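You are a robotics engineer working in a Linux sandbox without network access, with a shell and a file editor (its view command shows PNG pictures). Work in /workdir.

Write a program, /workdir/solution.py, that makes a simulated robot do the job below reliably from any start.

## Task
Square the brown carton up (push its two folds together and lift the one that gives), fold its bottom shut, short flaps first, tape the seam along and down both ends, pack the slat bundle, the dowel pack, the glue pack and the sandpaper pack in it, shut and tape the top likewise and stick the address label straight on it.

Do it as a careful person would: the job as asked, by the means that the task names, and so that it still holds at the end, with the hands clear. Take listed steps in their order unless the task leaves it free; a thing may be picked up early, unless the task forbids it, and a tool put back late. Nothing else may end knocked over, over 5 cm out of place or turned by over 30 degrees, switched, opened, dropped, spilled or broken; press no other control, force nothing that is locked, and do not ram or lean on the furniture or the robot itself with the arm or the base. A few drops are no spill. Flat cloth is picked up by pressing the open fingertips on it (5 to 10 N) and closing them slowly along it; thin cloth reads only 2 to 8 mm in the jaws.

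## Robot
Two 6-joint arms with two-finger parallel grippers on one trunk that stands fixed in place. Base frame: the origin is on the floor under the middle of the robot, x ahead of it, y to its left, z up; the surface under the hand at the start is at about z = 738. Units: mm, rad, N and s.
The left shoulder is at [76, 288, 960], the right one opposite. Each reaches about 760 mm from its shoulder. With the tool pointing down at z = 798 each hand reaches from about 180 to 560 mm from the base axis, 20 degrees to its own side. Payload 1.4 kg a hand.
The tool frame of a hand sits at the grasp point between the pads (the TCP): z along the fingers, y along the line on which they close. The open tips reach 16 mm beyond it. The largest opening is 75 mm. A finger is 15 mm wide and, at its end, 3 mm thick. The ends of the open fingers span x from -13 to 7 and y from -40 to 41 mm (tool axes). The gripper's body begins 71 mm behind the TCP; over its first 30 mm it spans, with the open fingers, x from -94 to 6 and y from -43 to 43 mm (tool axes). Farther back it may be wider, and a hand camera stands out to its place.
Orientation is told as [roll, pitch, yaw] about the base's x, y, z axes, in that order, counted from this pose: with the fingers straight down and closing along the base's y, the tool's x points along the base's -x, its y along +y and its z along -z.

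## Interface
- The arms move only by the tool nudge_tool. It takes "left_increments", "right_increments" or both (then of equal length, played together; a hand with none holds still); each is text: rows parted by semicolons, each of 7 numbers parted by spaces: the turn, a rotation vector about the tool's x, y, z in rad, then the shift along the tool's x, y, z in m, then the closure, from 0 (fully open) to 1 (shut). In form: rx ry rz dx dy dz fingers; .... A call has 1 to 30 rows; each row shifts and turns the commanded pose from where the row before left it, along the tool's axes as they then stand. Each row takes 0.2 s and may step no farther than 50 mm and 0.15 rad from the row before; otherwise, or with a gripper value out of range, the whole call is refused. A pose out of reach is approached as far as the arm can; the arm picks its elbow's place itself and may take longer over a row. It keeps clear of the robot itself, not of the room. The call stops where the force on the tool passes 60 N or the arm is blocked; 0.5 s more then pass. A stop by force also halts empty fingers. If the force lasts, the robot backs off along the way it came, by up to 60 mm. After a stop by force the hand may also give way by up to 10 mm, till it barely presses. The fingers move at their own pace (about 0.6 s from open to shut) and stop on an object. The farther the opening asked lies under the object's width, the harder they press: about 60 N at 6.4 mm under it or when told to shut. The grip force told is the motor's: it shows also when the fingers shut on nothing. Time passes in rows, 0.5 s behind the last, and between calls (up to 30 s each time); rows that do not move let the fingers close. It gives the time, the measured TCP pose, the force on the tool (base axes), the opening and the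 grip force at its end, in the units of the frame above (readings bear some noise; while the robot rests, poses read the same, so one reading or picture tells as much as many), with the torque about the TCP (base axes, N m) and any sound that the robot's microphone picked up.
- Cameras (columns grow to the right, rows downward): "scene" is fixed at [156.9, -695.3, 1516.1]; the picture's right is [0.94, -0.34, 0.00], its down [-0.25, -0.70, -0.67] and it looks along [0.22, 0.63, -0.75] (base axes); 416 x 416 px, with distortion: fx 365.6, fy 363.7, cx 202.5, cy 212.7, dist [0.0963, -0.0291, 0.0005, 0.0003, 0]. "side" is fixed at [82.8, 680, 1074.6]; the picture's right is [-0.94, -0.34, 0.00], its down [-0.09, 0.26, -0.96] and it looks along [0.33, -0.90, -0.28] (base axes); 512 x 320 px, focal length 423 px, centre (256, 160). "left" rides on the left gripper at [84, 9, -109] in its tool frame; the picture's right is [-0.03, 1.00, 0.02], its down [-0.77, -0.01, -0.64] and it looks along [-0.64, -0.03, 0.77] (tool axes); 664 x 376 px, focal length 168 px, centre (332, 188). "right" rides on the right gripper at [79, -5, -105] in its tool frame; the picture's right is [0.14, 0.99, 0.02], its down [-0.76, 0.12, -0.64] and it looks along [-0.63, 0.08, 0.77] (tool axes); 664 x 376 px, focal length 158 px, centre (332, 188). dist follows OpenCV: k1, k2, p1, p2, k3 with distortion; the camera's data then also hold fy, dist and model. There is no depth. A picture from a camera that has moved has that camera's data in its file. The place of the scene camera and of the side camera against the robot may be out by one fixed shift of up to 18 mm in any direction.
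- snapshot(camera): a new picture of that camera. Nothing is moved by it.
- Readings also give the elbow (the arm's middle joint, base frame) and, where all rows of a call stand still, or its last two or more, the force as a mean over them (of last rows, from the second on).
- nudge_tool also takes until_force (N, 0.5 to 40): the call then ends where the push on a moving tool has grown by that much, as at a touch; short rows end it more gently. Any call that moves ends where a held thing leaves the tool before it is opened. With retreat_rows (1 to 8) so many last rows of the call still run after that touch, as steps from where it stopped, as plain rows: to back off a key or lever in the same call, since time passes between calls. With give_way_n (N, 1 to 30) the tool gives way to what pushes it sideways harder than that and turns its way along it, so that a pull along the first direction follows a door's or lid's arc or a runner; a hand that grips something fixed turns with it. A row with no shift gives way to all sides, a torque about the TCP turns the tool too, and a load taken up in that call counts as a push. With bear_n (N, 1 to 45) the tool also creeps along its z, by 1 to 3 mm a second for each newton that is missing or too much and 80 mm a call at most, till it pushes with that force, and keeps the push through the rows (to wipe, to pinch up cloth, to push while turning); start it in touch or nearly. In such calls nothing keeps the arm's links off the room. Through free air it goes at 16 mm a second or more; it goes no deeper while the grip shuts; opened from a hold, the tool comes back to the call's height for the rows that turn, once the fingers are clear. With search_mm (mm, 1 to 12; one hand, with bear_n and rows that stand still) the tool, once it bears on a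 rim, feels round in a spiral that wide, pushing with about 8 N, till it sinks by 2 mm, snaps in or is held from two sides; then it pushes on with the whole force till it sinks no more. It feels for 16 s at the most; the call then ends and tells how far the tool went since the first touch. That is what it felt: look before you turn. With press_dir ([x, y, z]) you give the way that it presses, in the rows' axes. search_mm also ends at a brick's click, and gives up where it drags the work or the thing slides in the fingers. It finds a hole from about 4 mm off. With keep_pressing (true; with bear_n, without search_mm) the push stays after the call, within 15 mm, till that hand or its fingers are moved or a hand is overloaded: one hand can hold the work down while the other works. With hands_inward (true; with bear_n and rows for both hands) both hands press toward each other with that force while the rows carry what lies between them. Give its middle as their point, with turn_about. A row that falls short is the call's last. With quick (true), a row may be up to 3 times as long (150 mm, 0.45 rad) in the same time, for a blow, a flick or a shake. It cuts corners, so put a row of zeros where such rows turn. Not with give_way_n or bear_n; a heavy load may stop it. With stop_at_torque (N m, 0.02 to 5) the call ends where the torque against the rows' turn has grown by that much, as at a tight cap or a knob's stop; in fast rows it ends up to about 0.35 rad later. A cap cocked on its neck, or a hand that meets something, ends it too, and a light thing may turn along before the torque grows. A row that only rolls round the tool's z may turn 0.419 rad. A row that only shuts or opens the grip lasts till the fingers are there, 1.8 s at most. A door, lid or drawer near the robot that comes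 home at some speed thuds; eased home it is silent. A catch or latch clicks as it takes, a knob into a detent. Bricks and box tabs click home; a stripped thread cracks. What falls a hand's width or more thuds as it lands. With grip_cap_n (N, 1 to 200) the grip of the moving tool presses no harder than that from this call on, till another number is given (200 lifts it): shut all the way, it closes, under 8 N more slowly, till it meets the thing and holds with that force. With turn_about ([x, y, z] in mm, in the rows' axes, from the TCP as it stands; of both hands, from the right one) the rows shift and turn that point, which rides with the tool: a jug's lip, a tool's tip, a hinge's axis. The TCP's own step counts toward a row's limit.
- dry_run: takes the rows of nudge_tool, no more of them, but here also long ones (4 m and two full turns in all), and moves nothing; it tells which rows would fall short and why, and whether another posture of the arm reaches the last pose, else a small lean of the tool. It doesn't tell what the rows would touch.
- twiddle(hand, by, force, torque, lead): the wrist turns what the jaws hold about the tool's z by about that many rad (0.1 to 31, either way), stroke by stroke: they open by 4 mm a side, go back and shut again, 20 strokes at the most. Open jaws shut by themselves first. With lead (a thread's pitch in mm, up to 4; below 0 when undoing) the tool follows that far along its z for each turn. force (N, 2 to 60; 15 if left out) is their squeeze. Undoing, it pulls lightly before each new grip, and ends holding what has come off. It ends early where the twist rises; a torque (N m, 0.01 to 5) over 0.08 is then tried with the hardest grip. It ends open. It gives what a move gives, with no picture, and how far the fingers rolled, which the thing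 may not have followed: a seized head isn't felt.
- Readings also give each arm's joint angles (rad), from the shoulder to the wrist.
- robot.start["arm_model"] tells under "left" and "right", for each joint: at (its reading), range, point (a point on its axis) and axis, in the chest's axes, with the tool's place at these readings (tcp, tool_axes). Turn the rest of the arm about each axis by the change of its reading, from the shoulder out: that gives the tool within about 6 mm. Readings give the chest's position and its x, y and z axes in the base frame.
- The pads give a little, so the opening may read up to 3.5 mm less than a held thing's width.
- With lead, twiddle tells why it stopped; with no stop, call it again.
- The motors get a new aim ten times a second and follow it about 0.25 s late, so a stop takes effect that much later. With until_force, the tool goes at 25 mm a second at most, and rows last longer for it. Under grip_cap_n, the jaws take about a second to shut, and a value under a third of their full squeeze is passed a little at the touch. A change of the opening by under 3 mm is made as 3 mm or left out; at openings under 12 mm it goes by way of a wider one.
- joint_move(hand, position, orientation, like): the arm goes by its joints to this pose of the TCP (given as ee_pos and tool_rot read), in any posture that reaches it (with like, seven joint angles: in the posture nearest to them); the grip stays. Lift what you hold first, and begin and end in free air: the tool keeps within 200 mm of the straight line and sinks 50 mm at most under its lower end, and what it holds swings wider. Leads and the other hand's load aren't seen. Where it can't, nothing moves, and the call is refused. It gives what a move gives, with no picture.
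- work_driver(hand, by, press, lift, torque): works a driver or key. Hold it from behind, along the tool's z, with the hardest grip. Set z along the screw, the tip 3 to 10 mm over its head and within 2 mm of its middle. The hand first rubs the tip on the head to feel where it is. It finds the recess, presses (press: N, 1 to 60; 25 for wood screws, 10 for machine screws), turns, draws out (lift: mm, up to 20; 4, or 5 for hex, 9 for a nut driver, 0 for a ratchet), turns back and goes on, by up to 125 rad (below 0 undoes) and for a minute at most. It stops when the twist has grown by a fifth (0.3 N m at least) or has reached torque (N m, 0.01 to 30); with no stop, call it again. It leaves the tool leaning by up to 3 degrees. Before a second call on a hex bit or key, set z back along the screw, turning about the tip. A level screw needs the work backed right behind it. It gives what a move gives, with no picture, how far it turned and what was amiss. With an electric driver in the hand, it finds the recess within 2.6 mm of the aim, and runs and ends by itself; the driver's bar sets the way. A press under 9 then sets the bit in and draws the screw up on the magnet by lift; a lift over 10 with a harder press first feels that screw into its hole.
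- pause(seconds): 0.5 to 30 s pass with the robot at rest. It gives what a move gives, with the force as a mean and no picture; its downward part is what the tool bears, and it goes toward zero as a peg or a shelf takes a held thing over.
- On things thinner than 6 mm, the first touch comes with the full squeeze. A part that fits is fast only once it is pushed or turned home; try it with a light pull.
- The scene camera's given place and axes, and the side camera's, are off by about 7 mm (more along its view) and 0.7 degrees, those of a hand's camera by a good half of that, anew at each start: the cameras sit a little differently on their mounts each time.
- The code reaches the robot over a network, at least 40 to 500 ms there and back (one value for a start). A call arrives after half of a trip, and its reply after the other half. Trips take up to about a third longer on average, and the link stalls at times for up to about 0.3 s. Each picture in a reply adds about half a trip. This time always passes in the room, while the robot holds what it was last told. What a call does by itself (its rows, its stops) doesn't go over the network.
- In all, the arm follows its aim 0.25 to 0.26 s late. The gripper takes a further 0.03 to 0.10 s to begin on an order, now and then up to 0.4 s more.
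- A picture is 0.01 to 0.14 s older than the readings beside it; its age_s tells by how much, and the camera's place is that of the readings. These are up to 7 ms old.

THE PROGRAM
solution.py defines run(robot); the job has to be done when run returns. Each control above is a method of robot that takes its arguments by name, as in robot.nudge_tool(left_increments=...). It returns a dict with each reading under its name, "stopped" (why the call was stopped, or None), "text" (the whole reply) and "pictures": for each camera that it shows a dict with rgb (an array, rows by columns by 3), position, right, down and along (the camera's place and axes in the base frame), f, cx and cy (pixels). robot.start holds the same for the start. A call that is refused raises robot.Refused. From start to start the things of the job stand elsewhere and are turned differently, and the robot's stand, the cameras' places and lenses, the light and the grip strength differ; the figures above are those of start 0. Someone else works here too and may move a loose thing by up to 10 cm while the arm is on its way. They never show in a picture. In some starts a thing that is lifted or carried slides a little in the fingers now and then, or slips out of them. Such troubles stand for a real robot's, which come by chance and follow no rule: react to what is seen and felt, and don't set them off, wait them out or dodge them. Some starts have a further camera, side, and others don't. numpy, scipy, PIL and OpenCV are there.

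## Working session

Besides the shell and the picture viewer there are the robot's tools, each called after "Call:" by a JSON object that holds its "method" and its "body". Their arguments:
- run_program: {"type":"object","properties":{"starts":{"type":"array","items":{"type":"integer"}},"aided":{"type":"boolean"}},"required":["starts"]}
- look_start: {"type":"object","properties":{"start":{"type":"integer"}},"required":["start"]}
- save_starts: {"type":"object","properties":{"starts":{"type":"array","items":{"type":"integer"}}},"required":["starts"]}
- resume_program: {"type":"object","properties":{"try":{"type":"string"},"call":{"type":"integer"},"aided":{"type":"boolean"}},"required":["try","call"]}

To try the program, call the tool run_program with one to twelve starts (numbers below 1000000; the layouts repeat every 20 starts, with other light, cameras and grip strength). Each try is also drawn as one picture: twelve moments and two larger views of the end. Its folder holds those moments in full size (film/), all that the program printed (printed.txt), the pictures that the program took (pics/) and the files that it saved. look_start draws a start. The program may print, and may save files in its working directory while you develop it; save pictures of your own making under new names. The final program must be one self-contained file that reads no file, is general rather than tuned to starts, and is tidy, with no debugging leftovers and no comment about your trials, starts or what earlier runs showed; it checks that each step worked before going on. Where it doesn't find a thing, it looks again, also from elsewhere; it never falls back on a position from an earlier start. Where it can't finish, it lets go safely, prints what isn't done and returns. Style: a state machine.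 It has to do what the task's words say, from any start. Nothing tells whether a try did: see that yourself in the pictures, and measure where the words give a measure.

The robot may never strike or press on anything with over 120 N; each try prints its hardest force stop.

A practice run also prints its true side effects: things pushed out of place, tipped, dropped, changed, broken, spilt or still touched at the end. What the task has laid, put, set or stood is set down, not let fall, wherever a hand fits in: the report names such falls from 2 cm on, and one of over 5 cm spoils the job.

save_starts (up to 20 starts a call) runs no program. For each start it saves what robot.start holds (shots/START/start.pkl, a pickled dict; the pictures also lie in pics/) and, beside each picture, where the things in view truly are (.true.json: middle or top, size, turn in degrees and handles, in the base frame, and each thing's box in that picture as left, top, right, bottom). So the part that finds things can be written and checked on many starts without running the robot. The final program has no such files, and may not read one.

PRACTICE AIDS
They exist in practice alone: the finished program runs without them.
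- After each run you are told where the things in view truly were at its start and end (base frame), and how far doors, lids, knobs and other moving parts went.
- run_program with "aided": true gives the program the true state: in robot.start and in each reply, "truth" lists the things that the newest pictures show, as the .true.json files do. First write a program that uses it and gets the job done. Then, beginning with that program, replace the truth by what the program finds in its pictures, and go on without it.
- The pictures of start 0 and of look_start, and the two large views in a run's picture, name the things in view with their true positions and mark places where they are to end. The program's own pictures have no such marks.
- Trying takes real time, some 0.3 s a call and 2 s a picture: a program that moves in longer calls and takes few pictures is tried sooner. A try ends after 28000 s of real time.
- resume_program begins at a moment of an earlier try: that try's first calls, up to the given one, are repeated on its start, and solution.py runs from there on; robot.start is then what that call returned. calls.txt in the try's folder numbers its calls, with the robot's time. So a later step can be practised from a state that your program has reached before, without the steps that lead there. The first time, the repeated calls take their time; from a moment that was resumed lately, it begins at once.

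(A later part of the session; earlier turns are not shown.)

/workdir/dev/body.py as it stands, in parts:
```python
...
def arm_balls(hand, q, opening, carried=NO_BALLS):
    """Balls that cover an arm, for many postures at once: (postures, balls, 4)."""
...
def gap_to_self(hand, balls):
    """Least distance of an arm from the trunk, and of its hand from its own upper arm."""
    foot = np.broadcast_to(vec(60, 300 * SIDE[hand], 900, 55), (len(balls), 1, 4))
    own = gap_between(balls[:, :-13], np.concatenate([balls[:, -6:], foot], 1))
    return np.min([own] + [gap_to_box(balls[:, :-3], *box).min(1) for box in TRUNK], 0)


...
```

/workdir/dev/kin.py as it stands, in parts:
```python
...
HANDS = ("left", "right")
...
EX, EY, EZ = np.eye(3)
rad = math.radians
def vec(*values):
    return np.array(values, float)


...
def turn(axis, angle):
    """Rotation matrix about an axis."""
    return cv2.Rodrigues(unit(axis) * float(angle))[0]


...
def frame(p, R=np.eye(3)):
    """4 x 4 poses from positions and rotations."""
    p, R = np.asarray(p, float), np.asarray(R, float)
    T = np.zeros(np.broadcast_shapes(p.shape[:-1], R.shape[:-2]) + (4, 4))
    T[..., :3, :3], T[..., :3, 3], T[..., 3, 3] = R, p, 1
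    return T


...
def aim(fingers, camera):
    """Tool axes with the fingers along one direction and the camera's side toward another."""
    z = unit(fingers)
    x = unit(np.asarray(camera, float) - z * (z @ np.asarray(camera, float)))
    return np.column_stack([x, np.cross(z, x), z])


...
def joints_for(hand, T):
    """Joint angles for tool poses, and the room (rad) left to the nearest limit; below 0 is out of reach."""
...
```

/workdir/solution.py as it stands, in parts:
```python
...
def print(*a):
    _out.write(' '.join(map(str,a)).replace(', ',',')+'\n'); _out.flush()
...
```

```bash
cd /workdir; cat dev/body.py; cat dev/xlib.py
```

```text
# ---------------------------------------------------------------- the robot's shape
def _rod(a, b, r0, r1, n):
    return [[*(np.array(a) + (np.array(b) - a) * s), r0 + (r1 - r0) * s] for s in np.linspace(0, 1, n)]


# Balls (x, y, z, radius) in tool axes. Those of a finger are for shut jaws, on the side of +y.
FINGER_BALLS = np.array([[-3, 0, 10, 6], [-5, 1, -4, 9], [-6, 3, -22, 12], [-28, 3, -24, 11], [-10, 6, -46, 17],
                         [-38, 6, -48, 16], [-62, 6, -56, 13]], float)
HAND_BALLS = np.array([[x, y, -86, 22] for x in (-12, -44, -76) for y in (-25, 25)]
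                      + _rod((-44, 0, -115), (-44, 0, -175), 34, 38, 3)
                      + _rod((5, 0, -135), (55, 0, -128), 12, 12, 3) + [[84, 0, -114, 24]], float)
NO_BALLS = np.zeros((0, 4))
TRUNK = [(frame((45, 0, 426)), vec(122, 442, 426)), (frame((-40, 0, 1300)), vec(45, 45, 450))]


def arm_balls(hand, q, opening, carried=NO_BALLS):
    """Balls that cover an arm, for many postures at once: (postures, balls, 4)."""
    q = np.atleast_2d(q)
    zero = np.zeros(len(q))
    out = np.stack([np.cos(q[:, 0]), np.sin(q[:, 0]), zero], 1)
    across = np.stack([-out[:, 1], out[:, 0], zero], 1)
    along = lambda lean: np.sin(lean)[:, None] * out + np.cos(lean)[:, None] * EZ
    shoulder = vec(60, -300, 960) + 20 * out
    elbow = shoulder + UPPER_ARM * along(q[:, 1])
    knee = elbow + 75 * along(q[:, 1] + q[:, 2] - 0.9)
    wrist = elbow + FOREARM * along(q[:, 1] + q[:, 2] - FOREARM_BEND)
    lean = q[:, 1:4].sum(1)
    link, x0 = along(lean), along(lean + math.pi / 2)
    c5, s5, c6, s6 = (f(q[:, j:j + 1]) for j in (4, 5) for f in (np.cos, np.sin))
    y0, z = s5 * across - c5 * link, c5 * across + s5 * link
    axes = np.stack([c6 * x0 + s6 * y0, c6 * y0 - s6 * x0, z], 1)
    finger = FINGER_BALLS + (0, opening / 2, 0, 0)
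    local = np.vstack([carried, finger, finger * (1, -1, 1, 1), HAND_BALLS])
    places = [(wrist + WRIST_LINK * link)[:, None] + (local[:, :3] - WRIST_IN_TOOL) @ axes]
    radii = [local[:, 3]]
    for a, b, n, r in ((wrist + WRIST_LINK * link - 58 * x0, wrist, 2, 42), (wrist, knee, 5, 36), (elbow, shoulder, 6, 42)):
        places.append(a[:, None] + (b - a)[:, None] * np.linspace(0, 1, n)[None, :, None])
        radii.append(np.full(n, float(r)))
    places = np.concatenate(places, 1) * (1, -SIDE[hand], 1)
    return np.concatenate([places, np.broadcast_to(np.concatenate(radii)[None, :, None], places.shape[:2] + (1,))], 2)


def gap_to_box(balls, pose, half):
    """Distance of each ball from a box; below 0 inside it."""
    d = np.abs((balls[..., :3] - pose[:3, 3]) @ pose[:3, :3]) - half
    return np.linalg.norm(np.maximum(d, 0), axis=-1) + np.minimum(d.max(-1), 0) - balls[..., 3]


def gap_between(a, b):
    """Least distance between two sets of balls, for each posture."""
    d = np.linalg.norm(a[:, :, None, :3] - b[:, None, :, :3], axis=-1) - a[:, :, None, 3] - b[:, None, :, 3]
    return d.min((1, 2))


def gap_to_self(hand, balls):
    """Least distance of an arm from the trunk, and of its hand from its own upper arm."""
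    foot = np.broadcast_to(vec(60, 300 * SIDE[hand], 900, 55), (len(balls), 1, 4))
    own = gap_between(balls[:, :-13], np.concatenate([balls[:, -6:], foot], 1))
    return np.min([own] + [gap_to_box(balls[:, :-3], *box).min(1) for box in TRUNK], 0)


def find_path(start, goal, gap, margin=35.0):
    """Postures from start to goal that keep clear, by two trees that grow toward each other; None if there is none."""
    low, high = JOINT_LOW + (0, 0, 0.4, 0.03, 0.2, 0.03), JOINT_HIGH - (0, 0, 0.03, 0.03, 0.2, 0.03)
    ends = np.array([start, goal])
    end_gaps = np.minimum(gap(ends) - 3, margin)

    def free(a, b):
        q = np.linspace(a, b, int(np.abs(a - b).max() / 0.03) + 2)
        from_ends = np.abs(q[:, None] - ends).max(-1)
        return (gap(q) >= np.minimum(margin, (end_gaps + 70 * from_ends).min(1))).all()

    path = [start, goal] if free(start, goal) else None
    trees, rng = ([[start]], [[goal]]), np.random.default_rng(0)
    for attempt in range(3000):
        if path:
            break
        tree, other = trees[attempt % 2], trees[1 - attempt % 2]
        q = np.clip(start + rng.random() * (goal - start) + rng.normal(size=6) * rng.uniform(0.1, 0.9), low, high)
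        branch = min(tree, key=lambda b: np.abs(b[-1] - q).sum())
        q = branch[-1] + (q - branch[-1]) * min(1.0, 0.5 / np.abs(q - branch[-1]).max())
        if free(branch[-1], q):
            tree.append(branch + [q])
            meet = min(other, key=lambda b: np.abs(b[-1] - q).sum())
            if free(q, meet[-1]):
                path = (tree[-1] + meet[::-1])[::1 if attempt % 2 == 0 else -1]
    if path and len(path) > 2:
        path = [q for a, b in zip(path, path[1:]) for q in np.linspace(a, b, 4, endpoint=False)] + [goal]
        for _ in range(60):
            i, j = sorted(rng.choice(len(path), 2, replace=False))
            if free(path[i], path[j]):
                path[i:j + 1] = np.linspace(path[i], path[j], j - i + 1)
    return path

import pickle, time, os
np.set_printoptions(precision=1, suppress=True, linewidth=200)
_out=open('out.txt','w')
def print(*a):
    _out.write(' '.join(map(str,a)).replace(', ',',')+'\n'); _out.flush()
SHOW=[]
class X:
    def __init__(s,robot):
        s.r=robot; s.last=robot.start; s.log=[]; s.truth={}; s.cmds={}
        if 'left_ee_pos' not in s.last: s.last=robot.pause(seconds=0.5)
        s.cmd={h:s.pose(h) for h in HANDS}
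        s.g={h:(1.0 if s.last[h+'_grip_force']>3 else float(np.clip(1-s.last[h+'_gripper_width']/75,0,1))) for h in HANDS}
        s.take(robot.start)
        if 'CMD' in globals(): s.cmd={k:np.array(v) for k,v in CMD[0].items()}; s.g=CMD[1]
    def take(s,r):
        for t in r.get('truth') or []: s.truth[t['name'].replace('brown carton ','')]=t
    def pose(s,h): return frame(s.last[h+'_ee_pos'],Rotation.from_euler('xyz',s.last[h+'_tool_rot']).as_matrix()@DOWN)
    def snap(s,*cams):
        for c in cams:
            try: r=s.r.snapshot(camera=c)
            except s.r.Refused: continue
            s.take(r); p=r['pictures'][c]
            s.log.append(dict(cam=c,pic=p,truth=r.get('truth'),read={k:v for k,v in s.last.items() if k not in('pictures','text')}))
            if r.get('truth'):
                o=[]
                for t in r['truth']:
                    n=t['name'].replace('brown carton ','')
                    if 'now' in t:
                        if abs(t['now'])>=2.5 and n not in('back wall','right wall'): o.append(''.join(w[0] for w in n.split())+'=%d'%round(t['now']))
                    elif n in SHOW or ('tape' in n and 'gun' not in n): o.append('%s%s y%s t%s'%(n[:5],np.array(t.get('centre',0)).astype(int),t.get('yaw'),t.get('tilt')))
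                K=carton_frame(r['truth'])
                if K is not None: s.K=K; o.append('K%s rpy%s'%(K[:3,3].round().astype(int),Rotation.from_matrix(K[:3,:3]).as_euler('YXZ'[::-1],degrees=True).round().astype(int)))
                print('   snap',len(s.log)-1,c,' '.join(sorted(o)))
    def boxes(s):
        b=[(frame([400,0,s.table-50]),vec(900,900,50))]
        for n,t in s.truth.items():
            if 'size' in t and 'centre' in t and n!='brown carton' and n not in s.skip: b.append((frame(t['centre'],turn(EZ,rad(t['yaw']))),np.array(t['size'])/2))
        if s.cb is not None: b+=s.cb
        elif s.Kbox is not None: b.append((s.K@frame(s.Kbox[0]),vec(*s.Kbox[1])))
        return b
    cb=None; skip=(); Kbox=((0,0,0),(89,124,136)); table=741; carried={h:NO_BALLS for h in HANDS}
    def gap(s,h):
        o='left' if h=='right' else 'right'; O=arm_balls(o,joints_for(o,s.pose(o))[0],s.last[o+'_gripper_width'],s.carried[o]); bx=s.boxes()
        def f(q):
            B=arm_balls(h,q,75*(1-s.g[h]),s.carried[h])
            return np.min([gap_to_self(h,B),gap_between(B,O)-10]+[gap_to_box(B,*b).min(1) for b in bx],0)
        return f
    def travel(s,h,T,g=None):
        q,m=joints_for(h,T)
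        if g is not None and g!=s.g[h]: s.go(**{'g'+h[0]:g},n=3,quiet=True)
        if m<0: print('!! travel goal',h,round(m,2),np.round(q,2).tolist())
        p=find_path(joints_for(h,s.cmd[h])[0],q,s.gap(h))
        if p is None: print('!! no path',h); raise StopIteration
        s.go(**{h:[tool_pose(h,k) for a,b in zip(p,p[1:]) for k in np.linspace(a,b,int(abs(a-b).max()/0.07)+2)[1:]]},step=40,quiet=True)
    def save(s): pickle.dump(s.cmds,open('cmds.pkl','wb')); pickle.dump(s.log,open('log.pkl','wb'))
    def go(s,left=None,right=None,gl=None,gr=None,step=30,n=1,quiet=False,**k):
        W={h:(w if isinstance(w,list) else [w]) for h,w in(('left',left),('right',right)) if w is not None}
        for h,g in(('left',gl),('right',gr)):
            if g is not None:
                s.g[h]=g
                if h not in W: W[h]=[s.cmd[h]]
        m=max(map(len,W.values()))
        for h in W: W[h]=W[h]+[W[h][-1]]*(m-len(W[h]))
        P={h:[s.cmd[h]] for h in W}
        for i in range(m):
            k_=max([n]+[int(max(np.ceil(np.linalg.norm(W[h][i][:3,3]-P[h][-1][:3,3])/step),np.ceil(np.linalg.norm(to_rotvec(W[h][i][:3,:3].T@P[h][-1][:3,:3]))/0.12))) for h in W])
            for h in W:
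                A=P[h][-1]; P[h]+=[blend(A,W[h][i],(j+1)/k_) for j in range(k_)]
        for h in W:
            mm=[joints_for(h,T)[1] for T in P[h]]
            if min(mm)<0: print('  !! reach',h,round(min(mm),2),np.round(joints_for(h,P[h][int(np.argmin(mm))])[0],2).tolist(),np.argmin(mm),len(mm))
        N=len(P[h])-1
        BB={k:arm_balls(k,[joints_for(k,T)[0] for T in P.get(k,[s.cmd[k]])],75*(1-s.g[k])) for k in HANDS}
        gg=[gap_between(BB['left'],BB['right']).min()-10]+[gap_to_self(k,BB[k]).min() for k in HANDS]
        if min(gg)<5: print('  !! self',np.array(gg))
        for i in range(0,N,30):
            a={}
            for h in W:
                rows=[]
                for j in range(i,min(N,i+30)):
                    D=inverse(P[h][j])@P[h][j+1]
                    rows.append(' '.join('%.7f'%v for v in(*to_rotvec(D[:3,:3]),*(D[:3,3]/1000),s.g[h])))
                a[h+'_increments']=';'.join(rows); s.cmd[h]=P[h][min(N,i+30)]
            s.last=s.r.nudge_tool(**a,**k)
            s.cmds[s.last['time']]=({k:v.tolist() for k,v in s.cmd.items()},dict(s.g))
            extra=[l for l in s.last['text'].split('\n') if not l.startswith(('stops so','time','left_','right_','chest')) and 'joints allow' not in l]
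            if extra: print('  >>',extra)
            if s.last['stopped'] or 'out of reach' in s.last['text']:
                for h in W: s.cmd[h]=s.pose(h)
                if not s.last['stopped']: raise StopIteration
                break
        if not quiet:
          for h in W:
            T=s.pose(h); G=W[h][-1]
            I=lambda v:np.round(v).astype(int).tolist(); print(h[0],'t%.0f'%s.last['time'],I(T[:3,3]),'err',I(T[:3,3]-G[:3,3]),I(np.degrees(to_rotvec(T[:3,:3]@G[:3,:3].T))),'F',I(s.last[h+'_force']),'w',s.last[h+'_gripper_width'],s.last['stopped'] or '')
        return s.last
def run(robot):
    x=X(robot)
    try: main(x)
    except StopIteration: x.snap('scene')
    finally: x.save()
CAM=frame([82,0,-107],aim([-0.64,0,0.77],[0,1,0]))
def view(h,pos,target):
    best=None
    for up in (0,10,20,30):
      for side in (0,-15,15,-30,30):
        for r in range(0,360,15):
            d=unit(np.array(target,float)-pos); R=aim(d,[0.3,0.2,1])@turn(EZ,rad(r))@turn(EX,rad(-up-8))@turn(EY,rad(side))
            T=frame(pos,R)@inverse(CAM); m=min(joints_for(h,T)[1],0.4)-0.004*(abs(side)+abs(up-10))
            if best is None or m>best[0]: best=(m,T)
    return best[1]

def carton_frame(truth):
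    """body frame: origin middle, y toward the left wall, z toward the top, x toward the front wall"""
    t={k['name'].replace('brown carton ',''):k for k in truth}; A=[];B=[]
    a=rad(t['left wall']['now'] if 'left wall' in t else t['right wall']['now'] if 'right wall' in t else 180-t['back wall']['now'] if 'back wall' in t else 90)
    s,c=math.sin(a),math.cos(a)
    for n,(px,py,h) in dict(front=(87*s,87*c,50.5),back=(-87*s,-87*c,50.5),left=(0,122,46.5),right=(0,-122,46.5)).items():
        for e,sg in(('top',1),('bottom',-1)):
            k='%s %s flap'%(n,e)
            if k in t: A.append([px,py,sg*h]); B.append(t[k]['pivot'])
        k=n+' wall' if n!='front' else 'brown carton'
        if k in t: A.append([px,py,0]); B.append(t[k]['centre'])
    A=np.array(A,float);B=np.array(B,float)
    if len(A)<3 or np.linalg.svd(A-A.mean(0))[1][1]<5: return None
    R=Rotation.align_vectors(B-B.mean(0),A-A.mean(0))[0].as_matrix()
    return frame(B.mean(0)-R@A.mean(0),R)
def by_joints(h,A,B):
    a,b=joints_for(h,A)[0],joints_for(h,B)[0]; n=int(abs(a-b).max()/0.08)+1
    return [tool_pose(h,a+(b-a)*(i+1)/n) for i in range(n)]

TIP=vec(-3,0,16)
ALL_TURNS=np.array([turn(EZ,rad(a))@turn(EY,-rad(t))@DOWN@turn(EZ,rad(r)) for t in range(0,100,10) for a in np.linspace(0,360,max(1,int(30*math.sin(rad(t)))),endpoint=False) for r in range(0,360,15)])
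def flap_frame(B,side,ang):
    """B: x along seam, z up, origin body middle. side 0..3 = +x,+y,-x,-y. frame: x outward normal, z along flap"""
    return B@frame([0,0,0],turn(EZ,side*math.pi/2))@frame([(122,87)[side%2],0,(46.5,50.5)[side%2]],turn(EY,-rad(ang)))
def carton_boxes(B,angles):
    b=[]
    for k in range(4):
        w=(85,120)[k%2]
        b.append((flap_frame(B,k,angles[k])@frame([0,0,43]),vec(2,w-3,43)))
        b.append((flap_frame(B,k,0)@frame([0,0,-92]),vec(2,w,92)))
    return b
def rate(h,P,boxes,opening=0,carried=NO_BALLS,free=(0,1,7,8)):
    """P (C,4,4) -> score, q"""
    q,m=joints_for(h,P); sc=np.minimum(m*100,25.); ok=m>0.03
    if ok.any():
        Bl=arm_balls(h,q[ok],opening,carried); g=gap_to_self(h,Bl)-10
        Bl=np.delete(Bl,[len(carried)+i for i in free],1)
        for b in boxes: g=np.minimum(g,2*gap_to_box(Bl,*b).min(1)+10)
        sc[ok]=np.minimum(sc[ok],g)+np.minimum(m[ok],.6)*3
    sc[~ok]-=100
    return sc,q
def upB(K,psi=-60):
    d=K[:3,1]; a=wrap(math.atan2(d[1],d[0])-rad(psi),math.pi)+rad(psi)
    return frame(K[:3,3],turn(EZ,a))
def best_turn(h,items,turns=None,**k):
    """items: (point or frame-fn, boxes)"""
    turns=ALL_TURNS if turns is None else turns
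    S=np.min([rate(h,p(turns) if callable(p) else frame(p-turns@TIP,turns),b,**k)[0] for p,b in items],0); i=S.argmax(); R=turns[i]; z=R[:,2]
    print('   turn',h,'%.0f az%4.0f tilt%3.0f cam%s'%(S[i],np.degrees(math.atan2(z[1],z[0])),np.degrees(math.acos(-z[2])),R[:,0]))
    return R
def dsc(R):
    z=R[:,2]; return 'az%4.0f tilt%3.0f cam%s'%(np.degrees(math.atan2(z[1],z[0])),np.degrees(math.acos(-z[2])),R[:,0])
def best_pair(items,turns={},kw={}):
    S={};Q={};TT={}
    for h in HANDS:
        t=TT[h]=turns.get(h,ALL_TURNS); o=[rate(h,p(t) if callable(p) else frame(p-t@TIP,t),b,**kw.get(h,{})) for p,b in items[h]]
        S[h]=np.min([k[0] for k in o],0); Q[h]=np.stack([k[1] for k in o],1)
    def balls(h,q): k=kw.get(h,{}); return arm_balls(h,q,k.get('opening',0),k.get('carried',NO_BALLS))[:,:-6]
    rng=np.random.default_rng(0); best=(-1e9,)
    I={h:np.flatnonzero(S[h]>min(S[h].max()-10,5)) for h in HANDS}
    I={h:np.r_[S[h].argmax(),rng.permutation(I[h])[:300]] for h in HANDS}
    BB={h:[balls(h,Q[h][I[h],j]) for j in range(Q[h].shape[1])] for h in HANDS}
    for t in range(4):
        cur={h:0 if t==0 else rng.integers(len(I[h])) for h in HANDS}
        for h,o in (HANDS,HANDS[::-1])*2:
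            g=np.min([gap_between(a,b[cur[o]][None]) for a,b in zip(BB[h],BB[o])],0)-10
            v=np.minimum(np.minimum(g,S[h][I[h]]),S[o][I[o][cur[o]]])+.05*np.minimum(g,40)+.1*S[h][I[h]]; cur[h]=v.argmax()
        if v.max()>best[0]: best=(v.max(),g[cur[h]],{h:I[h][cur[h]] for h in HANDS})
    print('   turn gap %.0f'%best[1],*['%s %.0f %s'%(h[0],S[h][i],dsc(TT[h][i])) for h,i in best[2].items()])
    return {h:TT[h][i] for h,i in best[2].items()}
def fold(x,side,steps,ang,r=54,hold=6):
    top=steps[-1][0]; B=upB(x.K)
    def pt(h,a,out=0): return apply(flap_frame(B,side[h],a),[6+out,0,r])
    R=best_pair({h:[(pt(h,a,o),carton_boxes(B,ang(a))) for a,o in[(steps[0][0],20)]+[(s[0],0) for s in steps]] for h in HANDS})
    def P(h,a,F=0,out=0): return leaning(h,frame(pt(h,a,out)-R[h]@TIP,R[h]),-F*flap_frame(B,side[h],a)[:3,0],TIP)
    a0=steps[0][0]; x.cb=carton_boxes(B,ang(a0))
    for h in HANDS: x.travel(h,P(h,a0,0,25),1); x.snap('side'); B=upB(x.K)
    for a,F in steps[1:]:
        x.go(*[[P(h,k,F) for k in np.linspace(a0,a,6)] for h in HANDS]); a0=a; x.snap('side')
    x.r.pause(seconds=hold)
    x.go(*[[P(h,k) for k in np.linspace(top,top/2,8)]+[P(h,top/2,0,30)] for h in HANDS],quiet=True); x.snap('side')
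def fold1(x,h,side,angs,ang,r=58,hold=5,cap=12):
    o='left' if h=='right' else 'right'; B=upB(x.K); top=angs[-1]
    def pt(k,a,out=0): return apply(flap_frame(B,side,a),[6+out,0,r]) if k==h else apply(flap_frame(B,(side+2)%4,0),[4+out,0,-12])
    R=best_pair({k:[(pt(k,a,u),carton_boxes(B,ang(a))) for a,u in[(angs[0],20)]+[(a,0) for a in angs[::2]+angs[-1:]]] for k in HANDS})
    F={k:np.zeros(3) for k in HANDS}
    def P(k,a,out=0): return leaning(k,frame(pt(k,a,out)-R[k]@TIP,R[k]),F[k],TIP)
    a0=angs[0]; x.cb=carton_boxes(B,ang(a0))
    for k in HANDS: x.travel(k,P(k,a0,25),1)
    for a in angs:
        x.go(*[[P(k,b) for b in np.linspace(a0,a,3)[1:]] for k in HANDS],step=10); a0=a; x.snap('side')
        n=flap_frame(B,side,a)[:3,0]; f=np.clip(n@x.last[h+'_force'],0,cap); F[h]=-f*flap_frame(B,side,a+6)[:3,0]; F[o]=-F[h]*[1,1,0]*(a<85)
    x.r.pause(seconds=hold); F={k:np.zeros(3) for k in HANDS}
    x.go(*[[P(k,b) for b in np.linspace(top,top/2,8)]+[P(k,top/2,30)] for k in HANDS],quiet=True); x.snap('side')
def pinch_grips(w):
    """grips in flap frame (x normal, y along hinge, z radial), with params"""
    G=[];PP=[]
    for phi in range(-90,91,15):
        for s in np.linspace(-w+15,w-15,7):
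            if abs(phi)>45 and s*np.sign(phi)<w-16: continue
            for c in (1,-1):
                z=vec(0,-math.sin(rad(phi)),-math.cos(rad(phi))); G.append(frame([0,s,72],aim(z,c*np.cross(EX,z)))); PP.append((phi,int(s),c))
    return np.array(G),PP
def crease(x,h,side,ang0,top=60):
    B=upB(x.K); G,PP=pinch_grips((82,117)[side%2]); x.cb=carton_boxes(B,ang0)
    S=rate(h,flap_frame(B,side,ang0[side])@G@frame([0,0,-55]),[])[0]
    for a in range(0,top+1,10):
        ang=list(ang0); ang[side]=a; bx=carton_boxes(B,ang); del bx[2*side]
        S2=np.minimum(S,rate(h,flap_frame(B,side,a)@G,bx,4)[0])
        if S2.max()<12: break
        S=S2; end=a
    i=S.argmax(); print('   turn',PP[i],S[i],end)
    def P(a,F=0,M=0): f=flap_frame(B,side,a); return leaning(h,f@G[i],-F*EZ,torque=-M*f[:3,1])
    x.travel(h,P(ang0[side])@frame([0,0,-55]),.45); x.go(**{h:P(ang0[side])},quiet=True); x.go(**{'g'+h[0]:1},n=4)
    a0=0
    for a in (15,30,45,end):
        x.go(**{h:[P(k,5,.2) for k in np.linspace(a0,a,5)]}); a0=a; x.snap('side')
    x.r.pause(seconds=3); x.go(**{h:[P(k) for k in np.linspace(end,end*.55,5)]},quiet=True); x.go(**{'g'+h[0]:.6},n=3,quiet=True); x.go(**{h:x.cmd[h]@frame([0,0,-55])},quiet=True); x.snap('side')
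    return end*.55
```

```bash
cd /workdir; cat dev/gun.py; cat dev/x1.py; cat dev/mkx.sh dev/o.sh dev/c.sh dev/cmd.py dev/fake.py
```

```text
GT=frame([-50,-17.5,-3],turn(EY,rad(-10))@turn(EZ,math.pi)@DOWN)
GN=frame([140.5,-49.5,0],turn(EZ,rad(45)))
_gb=np.array([[-140,-17,0,18],[-110,-17,0,18],[-80,-17,0,18],[32,9,0,60],[140,-49,15,16],[140,-49,-15,16],[125,-20,15,14],[125,-20,-15,14],[100,-30,-15,20]],float)
GUN_BALLS=np.c_[apply(inverse(GT),_gb[:,:3]),_gb[:,3]]
def gunN(C,p,tilt,F=(0,0,0)):
    T=C@frame(p,np.column_stack([EX,EZ,-EY])@turn(EZ,-rad(tilt)))@inverse(GN)@GT
    com=apply(inverse(GT),[15,-5,0]); rol=apply(inverse(GT),GN[:3,3])
    return leaning('right',T,vec(0,0,4.5)+C[:3,:3]@F,rol,np.cross(T[:3,:3]@(com-rol)/1000,[0,0,4.5]))
def gungo(x,C,W,step=10,cams=('left',),**k):
    W=W if isinstance(W,list) else [W]
    r=x.go(right=[gunN(C,*w) for w in W],step=step,quiet=True,**k); M=inverse(C)@x.pose('right')@inverse(GT)@GN
    print(np.round(W[-1][0]),*W[-1][1:],'->',M[:3,3].round(),'tilt %.0f'%np.degrees(math.atan2(M[0,1],M[2,1])),'ax',np.degrees(M[[0,2],2]).round(),'F',C[:3,:3].T@r['right_force'],'L',C[:3,:3].T@r['left_force']); x.snap(*cams)
def main(x):
    x.snap('scene','side'); B=upB(x.K); C=B@frame([0,0,52.5]); x.cb=carton_boxes(B,[90,90,90,90])
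    x.skip=('red tape gun',); x.carried={'left':NO_BALLS,'right':GUN_BALLS}
    go=lambda *a,**k: gungo(x,C,*a,**{'cams':(),**k})
    W=[([137,0,25],45),([60,0,40],40),([-100,0,13],20),([-137,0,0],-14),([-137,0,-60],-14),([-160,0,-50],0)]
    RB=arm_balls('right',joints_for('right',np.array([gunN(C,*w) for w in W]))[0],22,GUN_BALLS)
    P=frame(apply(C,[0,66,0])-ALL_TURNS@TIP,ALL_TURNS); S,q=rate('left',P,x.boxes()); I=np.flatnonzero(S>10); LB=arm_balls('left',q[I],0)
    g=np.min([gap_between(LB,b[None]) for b in RB],0); i=(np.minimum(g,30)-10*ALL_TURNS[I,2,2]).argmax(); L=P[I[i]]; print('turn',g[i],dsc(L[:3,:3]))
    x.travel('left',shifted(L,[0,0,40]),1); x.go(left=L,quiet=True); x.go(left=leaning('left',L,-15*EZ,TIP))
    go(([165,0,-70],45)); go(([140,0,-70],45))
    for F in (2,3,4,5,6): go(([137,0,-70],45,(-F,0,0)))
    for z in range(-60,1,10): go(([137,0,z],45,(-5,0,0)))
    go(([160,0,0],45)); go([([160,0,60],45),([-100,0,60],20)],step=25); go(([-100,0,20],20))
    for s in (-100,-110,-120): go(([s,0,20],10,(0,0,-5)))
    go([([-120,0,30],0),([-165,0,30],-14),([-165,0,-5],-14),([-148,0,-5],-14)])
    for F in (2,3,4,5): go(([-145,0,-5],-14,(F,0,0)))
    for z in range(-15,-66,-10): go(([-145,0,z],-14,(5,0,0)))
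    go(([-175,0,-60],-14)); go([([-170,0,50],20),([0,0,60],45),([200,0,40],45)],step=30)
    x.go(left=shifted(L,[0,0,40]),quiet=True); x.travel('left',view('left',apply(C,[-260,0,30]),apply(C,[-120,0,-40])),0); x.snap('left','side','right')
'''
'''
#!/bin/bash
cd /workdir/dev; cat kin.py body.py xlib.py $1 > ../solution.py; python3 -m py_compile ../solution.py
#!/bin/bash
d=$(ls -dt /workdir/runs/*/ | head -1); echo $d; cut -c1-170 $d/out.txt
tail -n +$2 /workdir/runs/$1*/calls.txt | sed 's/\.[0-9] s / /; s/nudge_tool/n/; s/snapshot/S/' | tr '\n' ';'
import sys,glob,pickle
d=glob.glob('/workdir/runs/%s*'%sys.argv[1])[0]; t=[float(l.split()[1]) for l in open(d+'/calls.txt') if l.split()[0]==sys.argv[2]][0]
c=pickle.load(open(d+'/cmds.pkl','rb')); open('/workdir/solution.py','a').write('\nCMD=%r\n'%(c[max(k for k in c if k<=t+.06)],))
"""kinematic stand-in: python3 dev/fake.py START  (runs solution.py, prints reach warnings)"""
import sys,os,json,glob,pickle,importlib.util
sys.path.insert(0,'/workdir/dev')
from kin import *
class Fake:
    class Refused(Exception): pass
    def __init__(s,i):
        run=None
        if len(i)==3: run=glob.glob(f'/workdir/runs/{i}_*')[0]; i=int(run.split('start')[1])%20
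        s.start=pickle.load(open(f'/workdir/shots/{i}/start.pkl','rb')); seen={}
        for f in glob.glob(f'/workdir/shots/{i}/pics/*.true.json'):
            for t in json.load(open(f))['things']: seen[t['name']]=t
        if run:
            for l in pickle.load(open(run+'/log.pkl','rb'))[:int(sys.argv[2])+1 if len(sys.argv)>2 else None]:
                s.start.update(l['read']); seen.update({t['name']:t for t in l['truth']})
        s.start['truth']=list(seen.values())
        s.T={h:frame(s.start[h+'_ee_pos'],Rotation.from_euler('xyz',s.start[h+'_tool_rot']).as_matrix()@DOWN) for h in HANDS}
    def rep(s):
        r=dict(s.start); r['text']=''
        for h in HANDS:
            r[h+'_ee_pos']=list(s.T[h][:3,3]); r[h+'_tool_rot']=list(Rotation.from_matrix(s.T[h][:3,:3]@DOWN).as_euler('xyz'))
            r[h+'_joint angles']=list(np.insert(joints_for(h,s.T[h])[0],2,0))
        return r
    def nudge_tool(s,**k):
        for h in HANDS:
            for row in (k.get(h+'_increments') or '').split(';'):
                if row:
                    v=np.array(row.split(),float); s.T[h]=s.T[h]@frame(v[3:6]*1000,from_rotvec(v[:3]))
        return s.rep()
    def snapshot(s,camera):
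        if camera not in s.start['pictures']: raise s.Refused
        return s.rep()
    def pause(s,seconds): return s.rep()
if __name__=='__main__':
    os.makedirs('/tmp/fake',exist_ok=True); os.chdir('/tmp/fake')
    sp=importlib.util.spec_from_file_location('sol','/workdir/solution.py'); m=importlib.util.module_from_spec(sp); sp.loader.exec_module(m)
    m.run(Fake(sys.argv[1])); os.system('grep -n "!!" out.txt; echo fake done')
```

View /workdir/runs/040_start5/film.png

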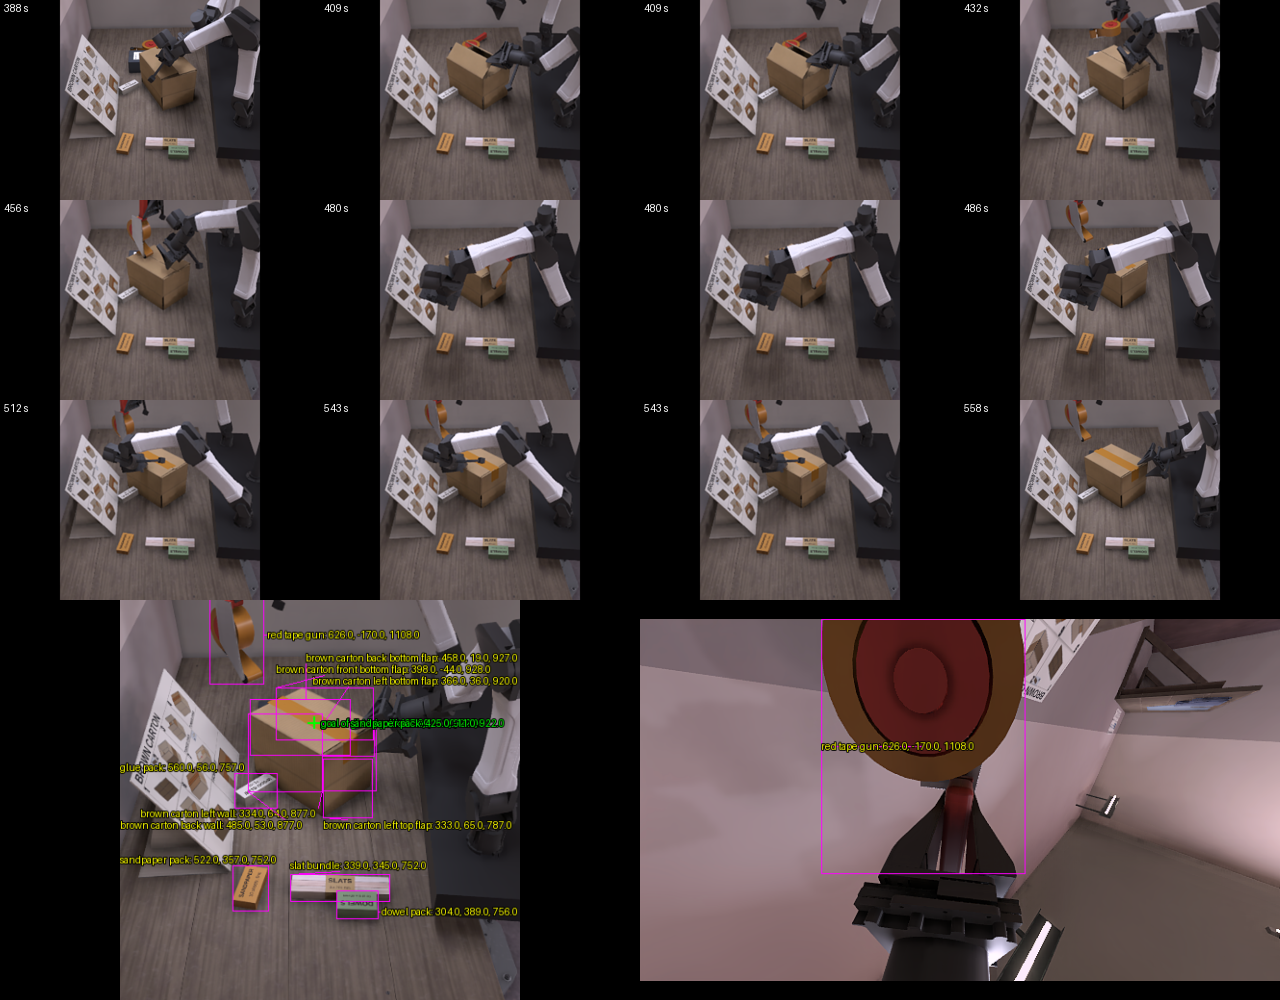

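```bash
cd /workdir; ls runs/038_start5; sed -n '/^def main/,$p' runs/038_start5/solution.py | cut -c1-260 | head -30; dev/c.sh 040 340; python3 - <<E
import pickle,json
L=pickle.load(open('/workdir/dev/lay.pkl','rb'))
t=L[5]
for k in (t.values() if isinstance(t,dict) else t):
    if 'carton' not in k['name']: print({a:b for a,b in k.items() if a!='box'})
E
```

```text
calls.txt
film
film.png
log.pkl
out.txt
pics
printed.txt
solution.py
def main(x):
    x.snap('scene','side'); B=upB(x.K); C=B@frame([0,0,52.5]); x.cb=carton_boxes(B,[90,50,90,50])
    g=x.truth['red tape gun']=dict(centre=[478,-415,770],size=[307,125,58],yaw=58); G=frame(g['centre'],turn(EZ,rad(g['yaw'])))
    x.travel('right',shifted(G@GT,[0,0,90])); x.go(gr=0,n=3,quiet=True)
    R=C[:3,:3]@turn(EY,-rad(30))@DOWN; L=frame(apply(C,[-92,0,4])-R@TIP,R)
    x.travel('left',shifted(L,[0,0,70])); x.go(gl=0,n=3,quiet=True)
    x.go(right=G@GT,left=leaning('left',L,-5*EZ,TIP),step=12); x.go(left=leaning('left',L,-14*EZ,TIP),gr=1,n=5); x.snap('left')
    x.go(right=shifted(G@GT,[0,0,150]),step=15,quiet=True); x.skip=('red tape gun',); x.carried={'left':NO_BALLS,'right':GUN_BALLS}
    x.travel('right',gunN(C,[180,0,-20],45))
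    go=lambda *a,**k: gungo(x,C,*a,**k)
    go(([150,0,-55],45),cams=('side',)); go(([137,0,-55],45,(-5,0,0)),cams=('side',)); x.r.pause(seconds=1)
    go(([137,0,-5],45,(-5,0,0)))
    go([([124+13*math.cos(a),0,13*math.sin(a)],45,(-5*math.cos(a),0,-5*math.sin(a))) for a in np.linspace(0,1.57,5)]+[([110,0,13],40,(-1,0,-6))])
    go(([40,0,13],25,(-1,0,-6)),cams=('left','side')); go(([30,0,50],25),cams=('left','side','scene'))
340 543 n;341 544 n;342 546 n;343 553 n;344 557 n;345 557 S;346 557 S;347 558 S;{'name': 'slat bundle', 'centre': [331.0, 262.0, 752.0], 'size': [200.0, 45.0, 23.0], 'yaw': -170.0, 'tilt': 0, 'foot_top_z': [741.0, 764.0]}
{'name': 'dowel pack', 'centre': [310.0, 343.0, 756.0], 'size': [79.0, 45.0, 30.0], 'yaw': -34.0, 'tilt': 0, 'foot_top_z': [741.0, 771.0]}
{'name': 'glue pack', 'centre': [477.0, 31.0, 757.0], 'size': [102.0, 37.0, 32.0], 'yaw': 16.0, 'tilt': 0, 'foot_top_z': [741.0, 772.0]}
{'name': 'sandpaper pack', 'centre': [522.0, 357.0, 752.0], 'size': [93.0, 48.0, 22.0], 'yaw': -97.0, 'tilt': 0, 'foot_top_z': [741.0, 763.0]}
{'name': 'address label', 'centre': [512.0, -216.0, 816.0], 'size': [76.0, 114.0, 0.0], 'yaw': -84.0, 'tilt': 0, 'foot_top_z': [815.0, 817.0]}
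{'name': 'label feeder', 'centre': [538.0, -213.0, 778.0], 'size': [120.0, 118.0, 75.0], 'yaw': -84.0, 'tilt': 0, 'foot_top_z': [741.0, 816.0]}
{'name': 'red tape gun', 'centre': [478.0, -415.0, 770.0], 'size': [307.0, 125.0, 58.0], 'yaw': 58.0, 'tilt': 0, 'foot_top_z': [741.0, 799.0], 'handles': [[443.0, -503.0, 770.0]]}
```

```bash
cd /workdir/dev; cat > t7.py <<'E'
exec(open('kin.py').read()+open('body.py').read())
np.set_printoptions(precision=2,suppress=True,linewidth=200)
TIP=vec(-3,0,16)
def grips(h):
    G=[];P=[]
    s=1 if h=='right' else -1   # right hand at +x end
    for th in range(-50,51,10):
        for ph in range(0,360,10):
            R=turn(EX,rad(ph))@aim([-s,0,0],[0,0,1])@turn(EY,rad(th)); G.append(frame(vec(124*s,0,0)-R@TIP,R)); P.append((th,ph))
    return np.array(G),P
GG={h:grips(h) for h in HANDS}
for tot in (180,150,90):
 for cx,cy,psi in [(360,0,-90),(400,0,-90),(440,0,-90),(380,0,-70),(400,-50,-60),(428,-13,-39)]:
  o=''
  for d in (1,-1):
    for h in HANDS:
        G,P=GG[h]; S=np.full(len(G),9.); qp=None; jump=np.zeros(len(G))
        for a in np.arange(0,tot+1,10):
            c,s_=abs(math.cos(rad(a))),abs(math.sin(rad(a)))
            z=741+87*s_+(123 if a<90 else 64)*c
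            B=frame([cx,cy,z],turn(EZ,rad(psi))@turn(EX,rad(d*a)))
            q,m=joints_for(h,B@G); Bl=arm_balls(h,q,50)
            g=np.minimum(gap_to_self(h,Bl),(Bl[...,2]-Bl[...,3]).min(1)-741)
            S=np.minimum(S,np.minimum(m,g/100))
            if qp is not None: jump=np.maximum(jump,np.abs(q-qp).max(1))
            qp=q
        S[jump>0.6]=-9; i=S.argmax(); o+=' | d%2d %s %.2f %s'%(d,h[0],S[i],P[i])
  print(tot,cx,cy,psi,o)
E
python3 t7.py
```

```text
180 360 0 -90  | d 1 l -0.39 (-10, 260) | d 1 r -0.39 (-10, 260) | d-1 l -0.34 (-10, 80) | d-1 r -0.34 (-10, 80)
180 400 0 -90  | d 1 l -0.41 (-10, 270) | d 1 r -0.41 (-10, 270) | d-1 l -0.36 (-10, 90) | d-1 r -0.36 (-10, 90)
180 440 0 -90  | d 1 l -0.43 (-10, 280) | d 1 r -0.43 (-10, 280) | d-1 l -0.37 (-10, 100) | d-1 r -0.37 (-10, 100)
180 380 0 -70  | d 1 l -0.85 (0, 20) | d 1 r -0.85 (-10, 260) | d-1 l -0.71 (-40, 70) | d-1 r -0.83 (-10, 80)
180 400 -50 -60  | d 1 l -0.78 (20, 70) | d 1 r -1.17 (-10, 280) | d-1 l -0.71 (20, 260) | d-1 r -1.13 (-10, 80)
180 428 -13 -39  | d 1 l -0.78 (30, 80) | d 1 r -3.00 (-20, 320) | d-1 l -0.67 (30, 270) | d-1 r -2.99 (0, 0)
150 360 0 -90  | d 1 l -0.07 (-10, 290) | d 1 r -0.07 (-10, 290) | d-1 l -0.02 (-10, 80) | d-1 r -0.02 (-10, 80)
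150 400 0 -90  | d 1 l -0.14 (-10, 290) | d 1 r -0.14 (-10, 290) | d-1 l -0.09 (-10, 80) | d-1 r -0.09 (-10, 80)
150 440 0 -90  | d 1 l -0.13 (-10, 300) | d 1 r -0.13 (-10, 300) | d-1 l -0.09 (-10, 90) | d-1 r -0.09 (-10, 90)
150 380 0 -70  | d 1 l -0.42 (-50, 270) | d 1 r -0.68 (-10, 290) | d-1 l -0.33 (-40, 60) | d-1 r -0.70 (-10, 80)
150 400 -50 -60  | d 1 l 0.05 (50, 100) | d 1 r -1.08 (-20, 290) | d-1 l 0.14 (50, 250) | d-1 r -1.04 (-20, 80)
150 428 -13 -39  | d 1 l -0.01 (40, 100) | d 1 r -2.49 (-30, 350) | d-1 l 0.11 (50, 250) | d-1 r -2.50 (-30, 140)
90 360 0 -90  | d 1 l 0.30 (-30, 320) | d 1 r 0.30 (-30, 320) | d-1 l 0.39 (-30, 50) | d-1 r 0.39 (-30, 50)
90 400 0 -90  | d 1 l 0.33 (-30, 330) | d 1 r 0.33 (-30, 330) | d-1 l 0.42 (-30, 60) | d-1 r 0.42 (-30, 60)
90 440 0 -90  | d 1 l 0.29 (-20, 340) | d 1 r 0.29 (-20, 340) | d-1 l 0.34 (-30, 60) | d-1 r 0.34 (-30, 60)
90 380 0 -70  | d 1 l 0.18 (50, 130) | d 1 r 0.14 (-40, 350) | d-1 l 0.24 (50, 220) | d-1 r 0.24 (-40, 80)
90 400 -50 -60  | d 1 l 0.44 (50, 130) | d 1 r -0.53 (-40, 350) | d-1 l 0.49 (50, 220) | d-1 r -0.24 (-50, 80)
90 428 -13 -39  | d 1 l 0.20 (50, 100) | d 1 r -1.60 (50, 170) | d-1 l 0.36 (50, 210) | d-1 r -1.48 (50, 260)
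```

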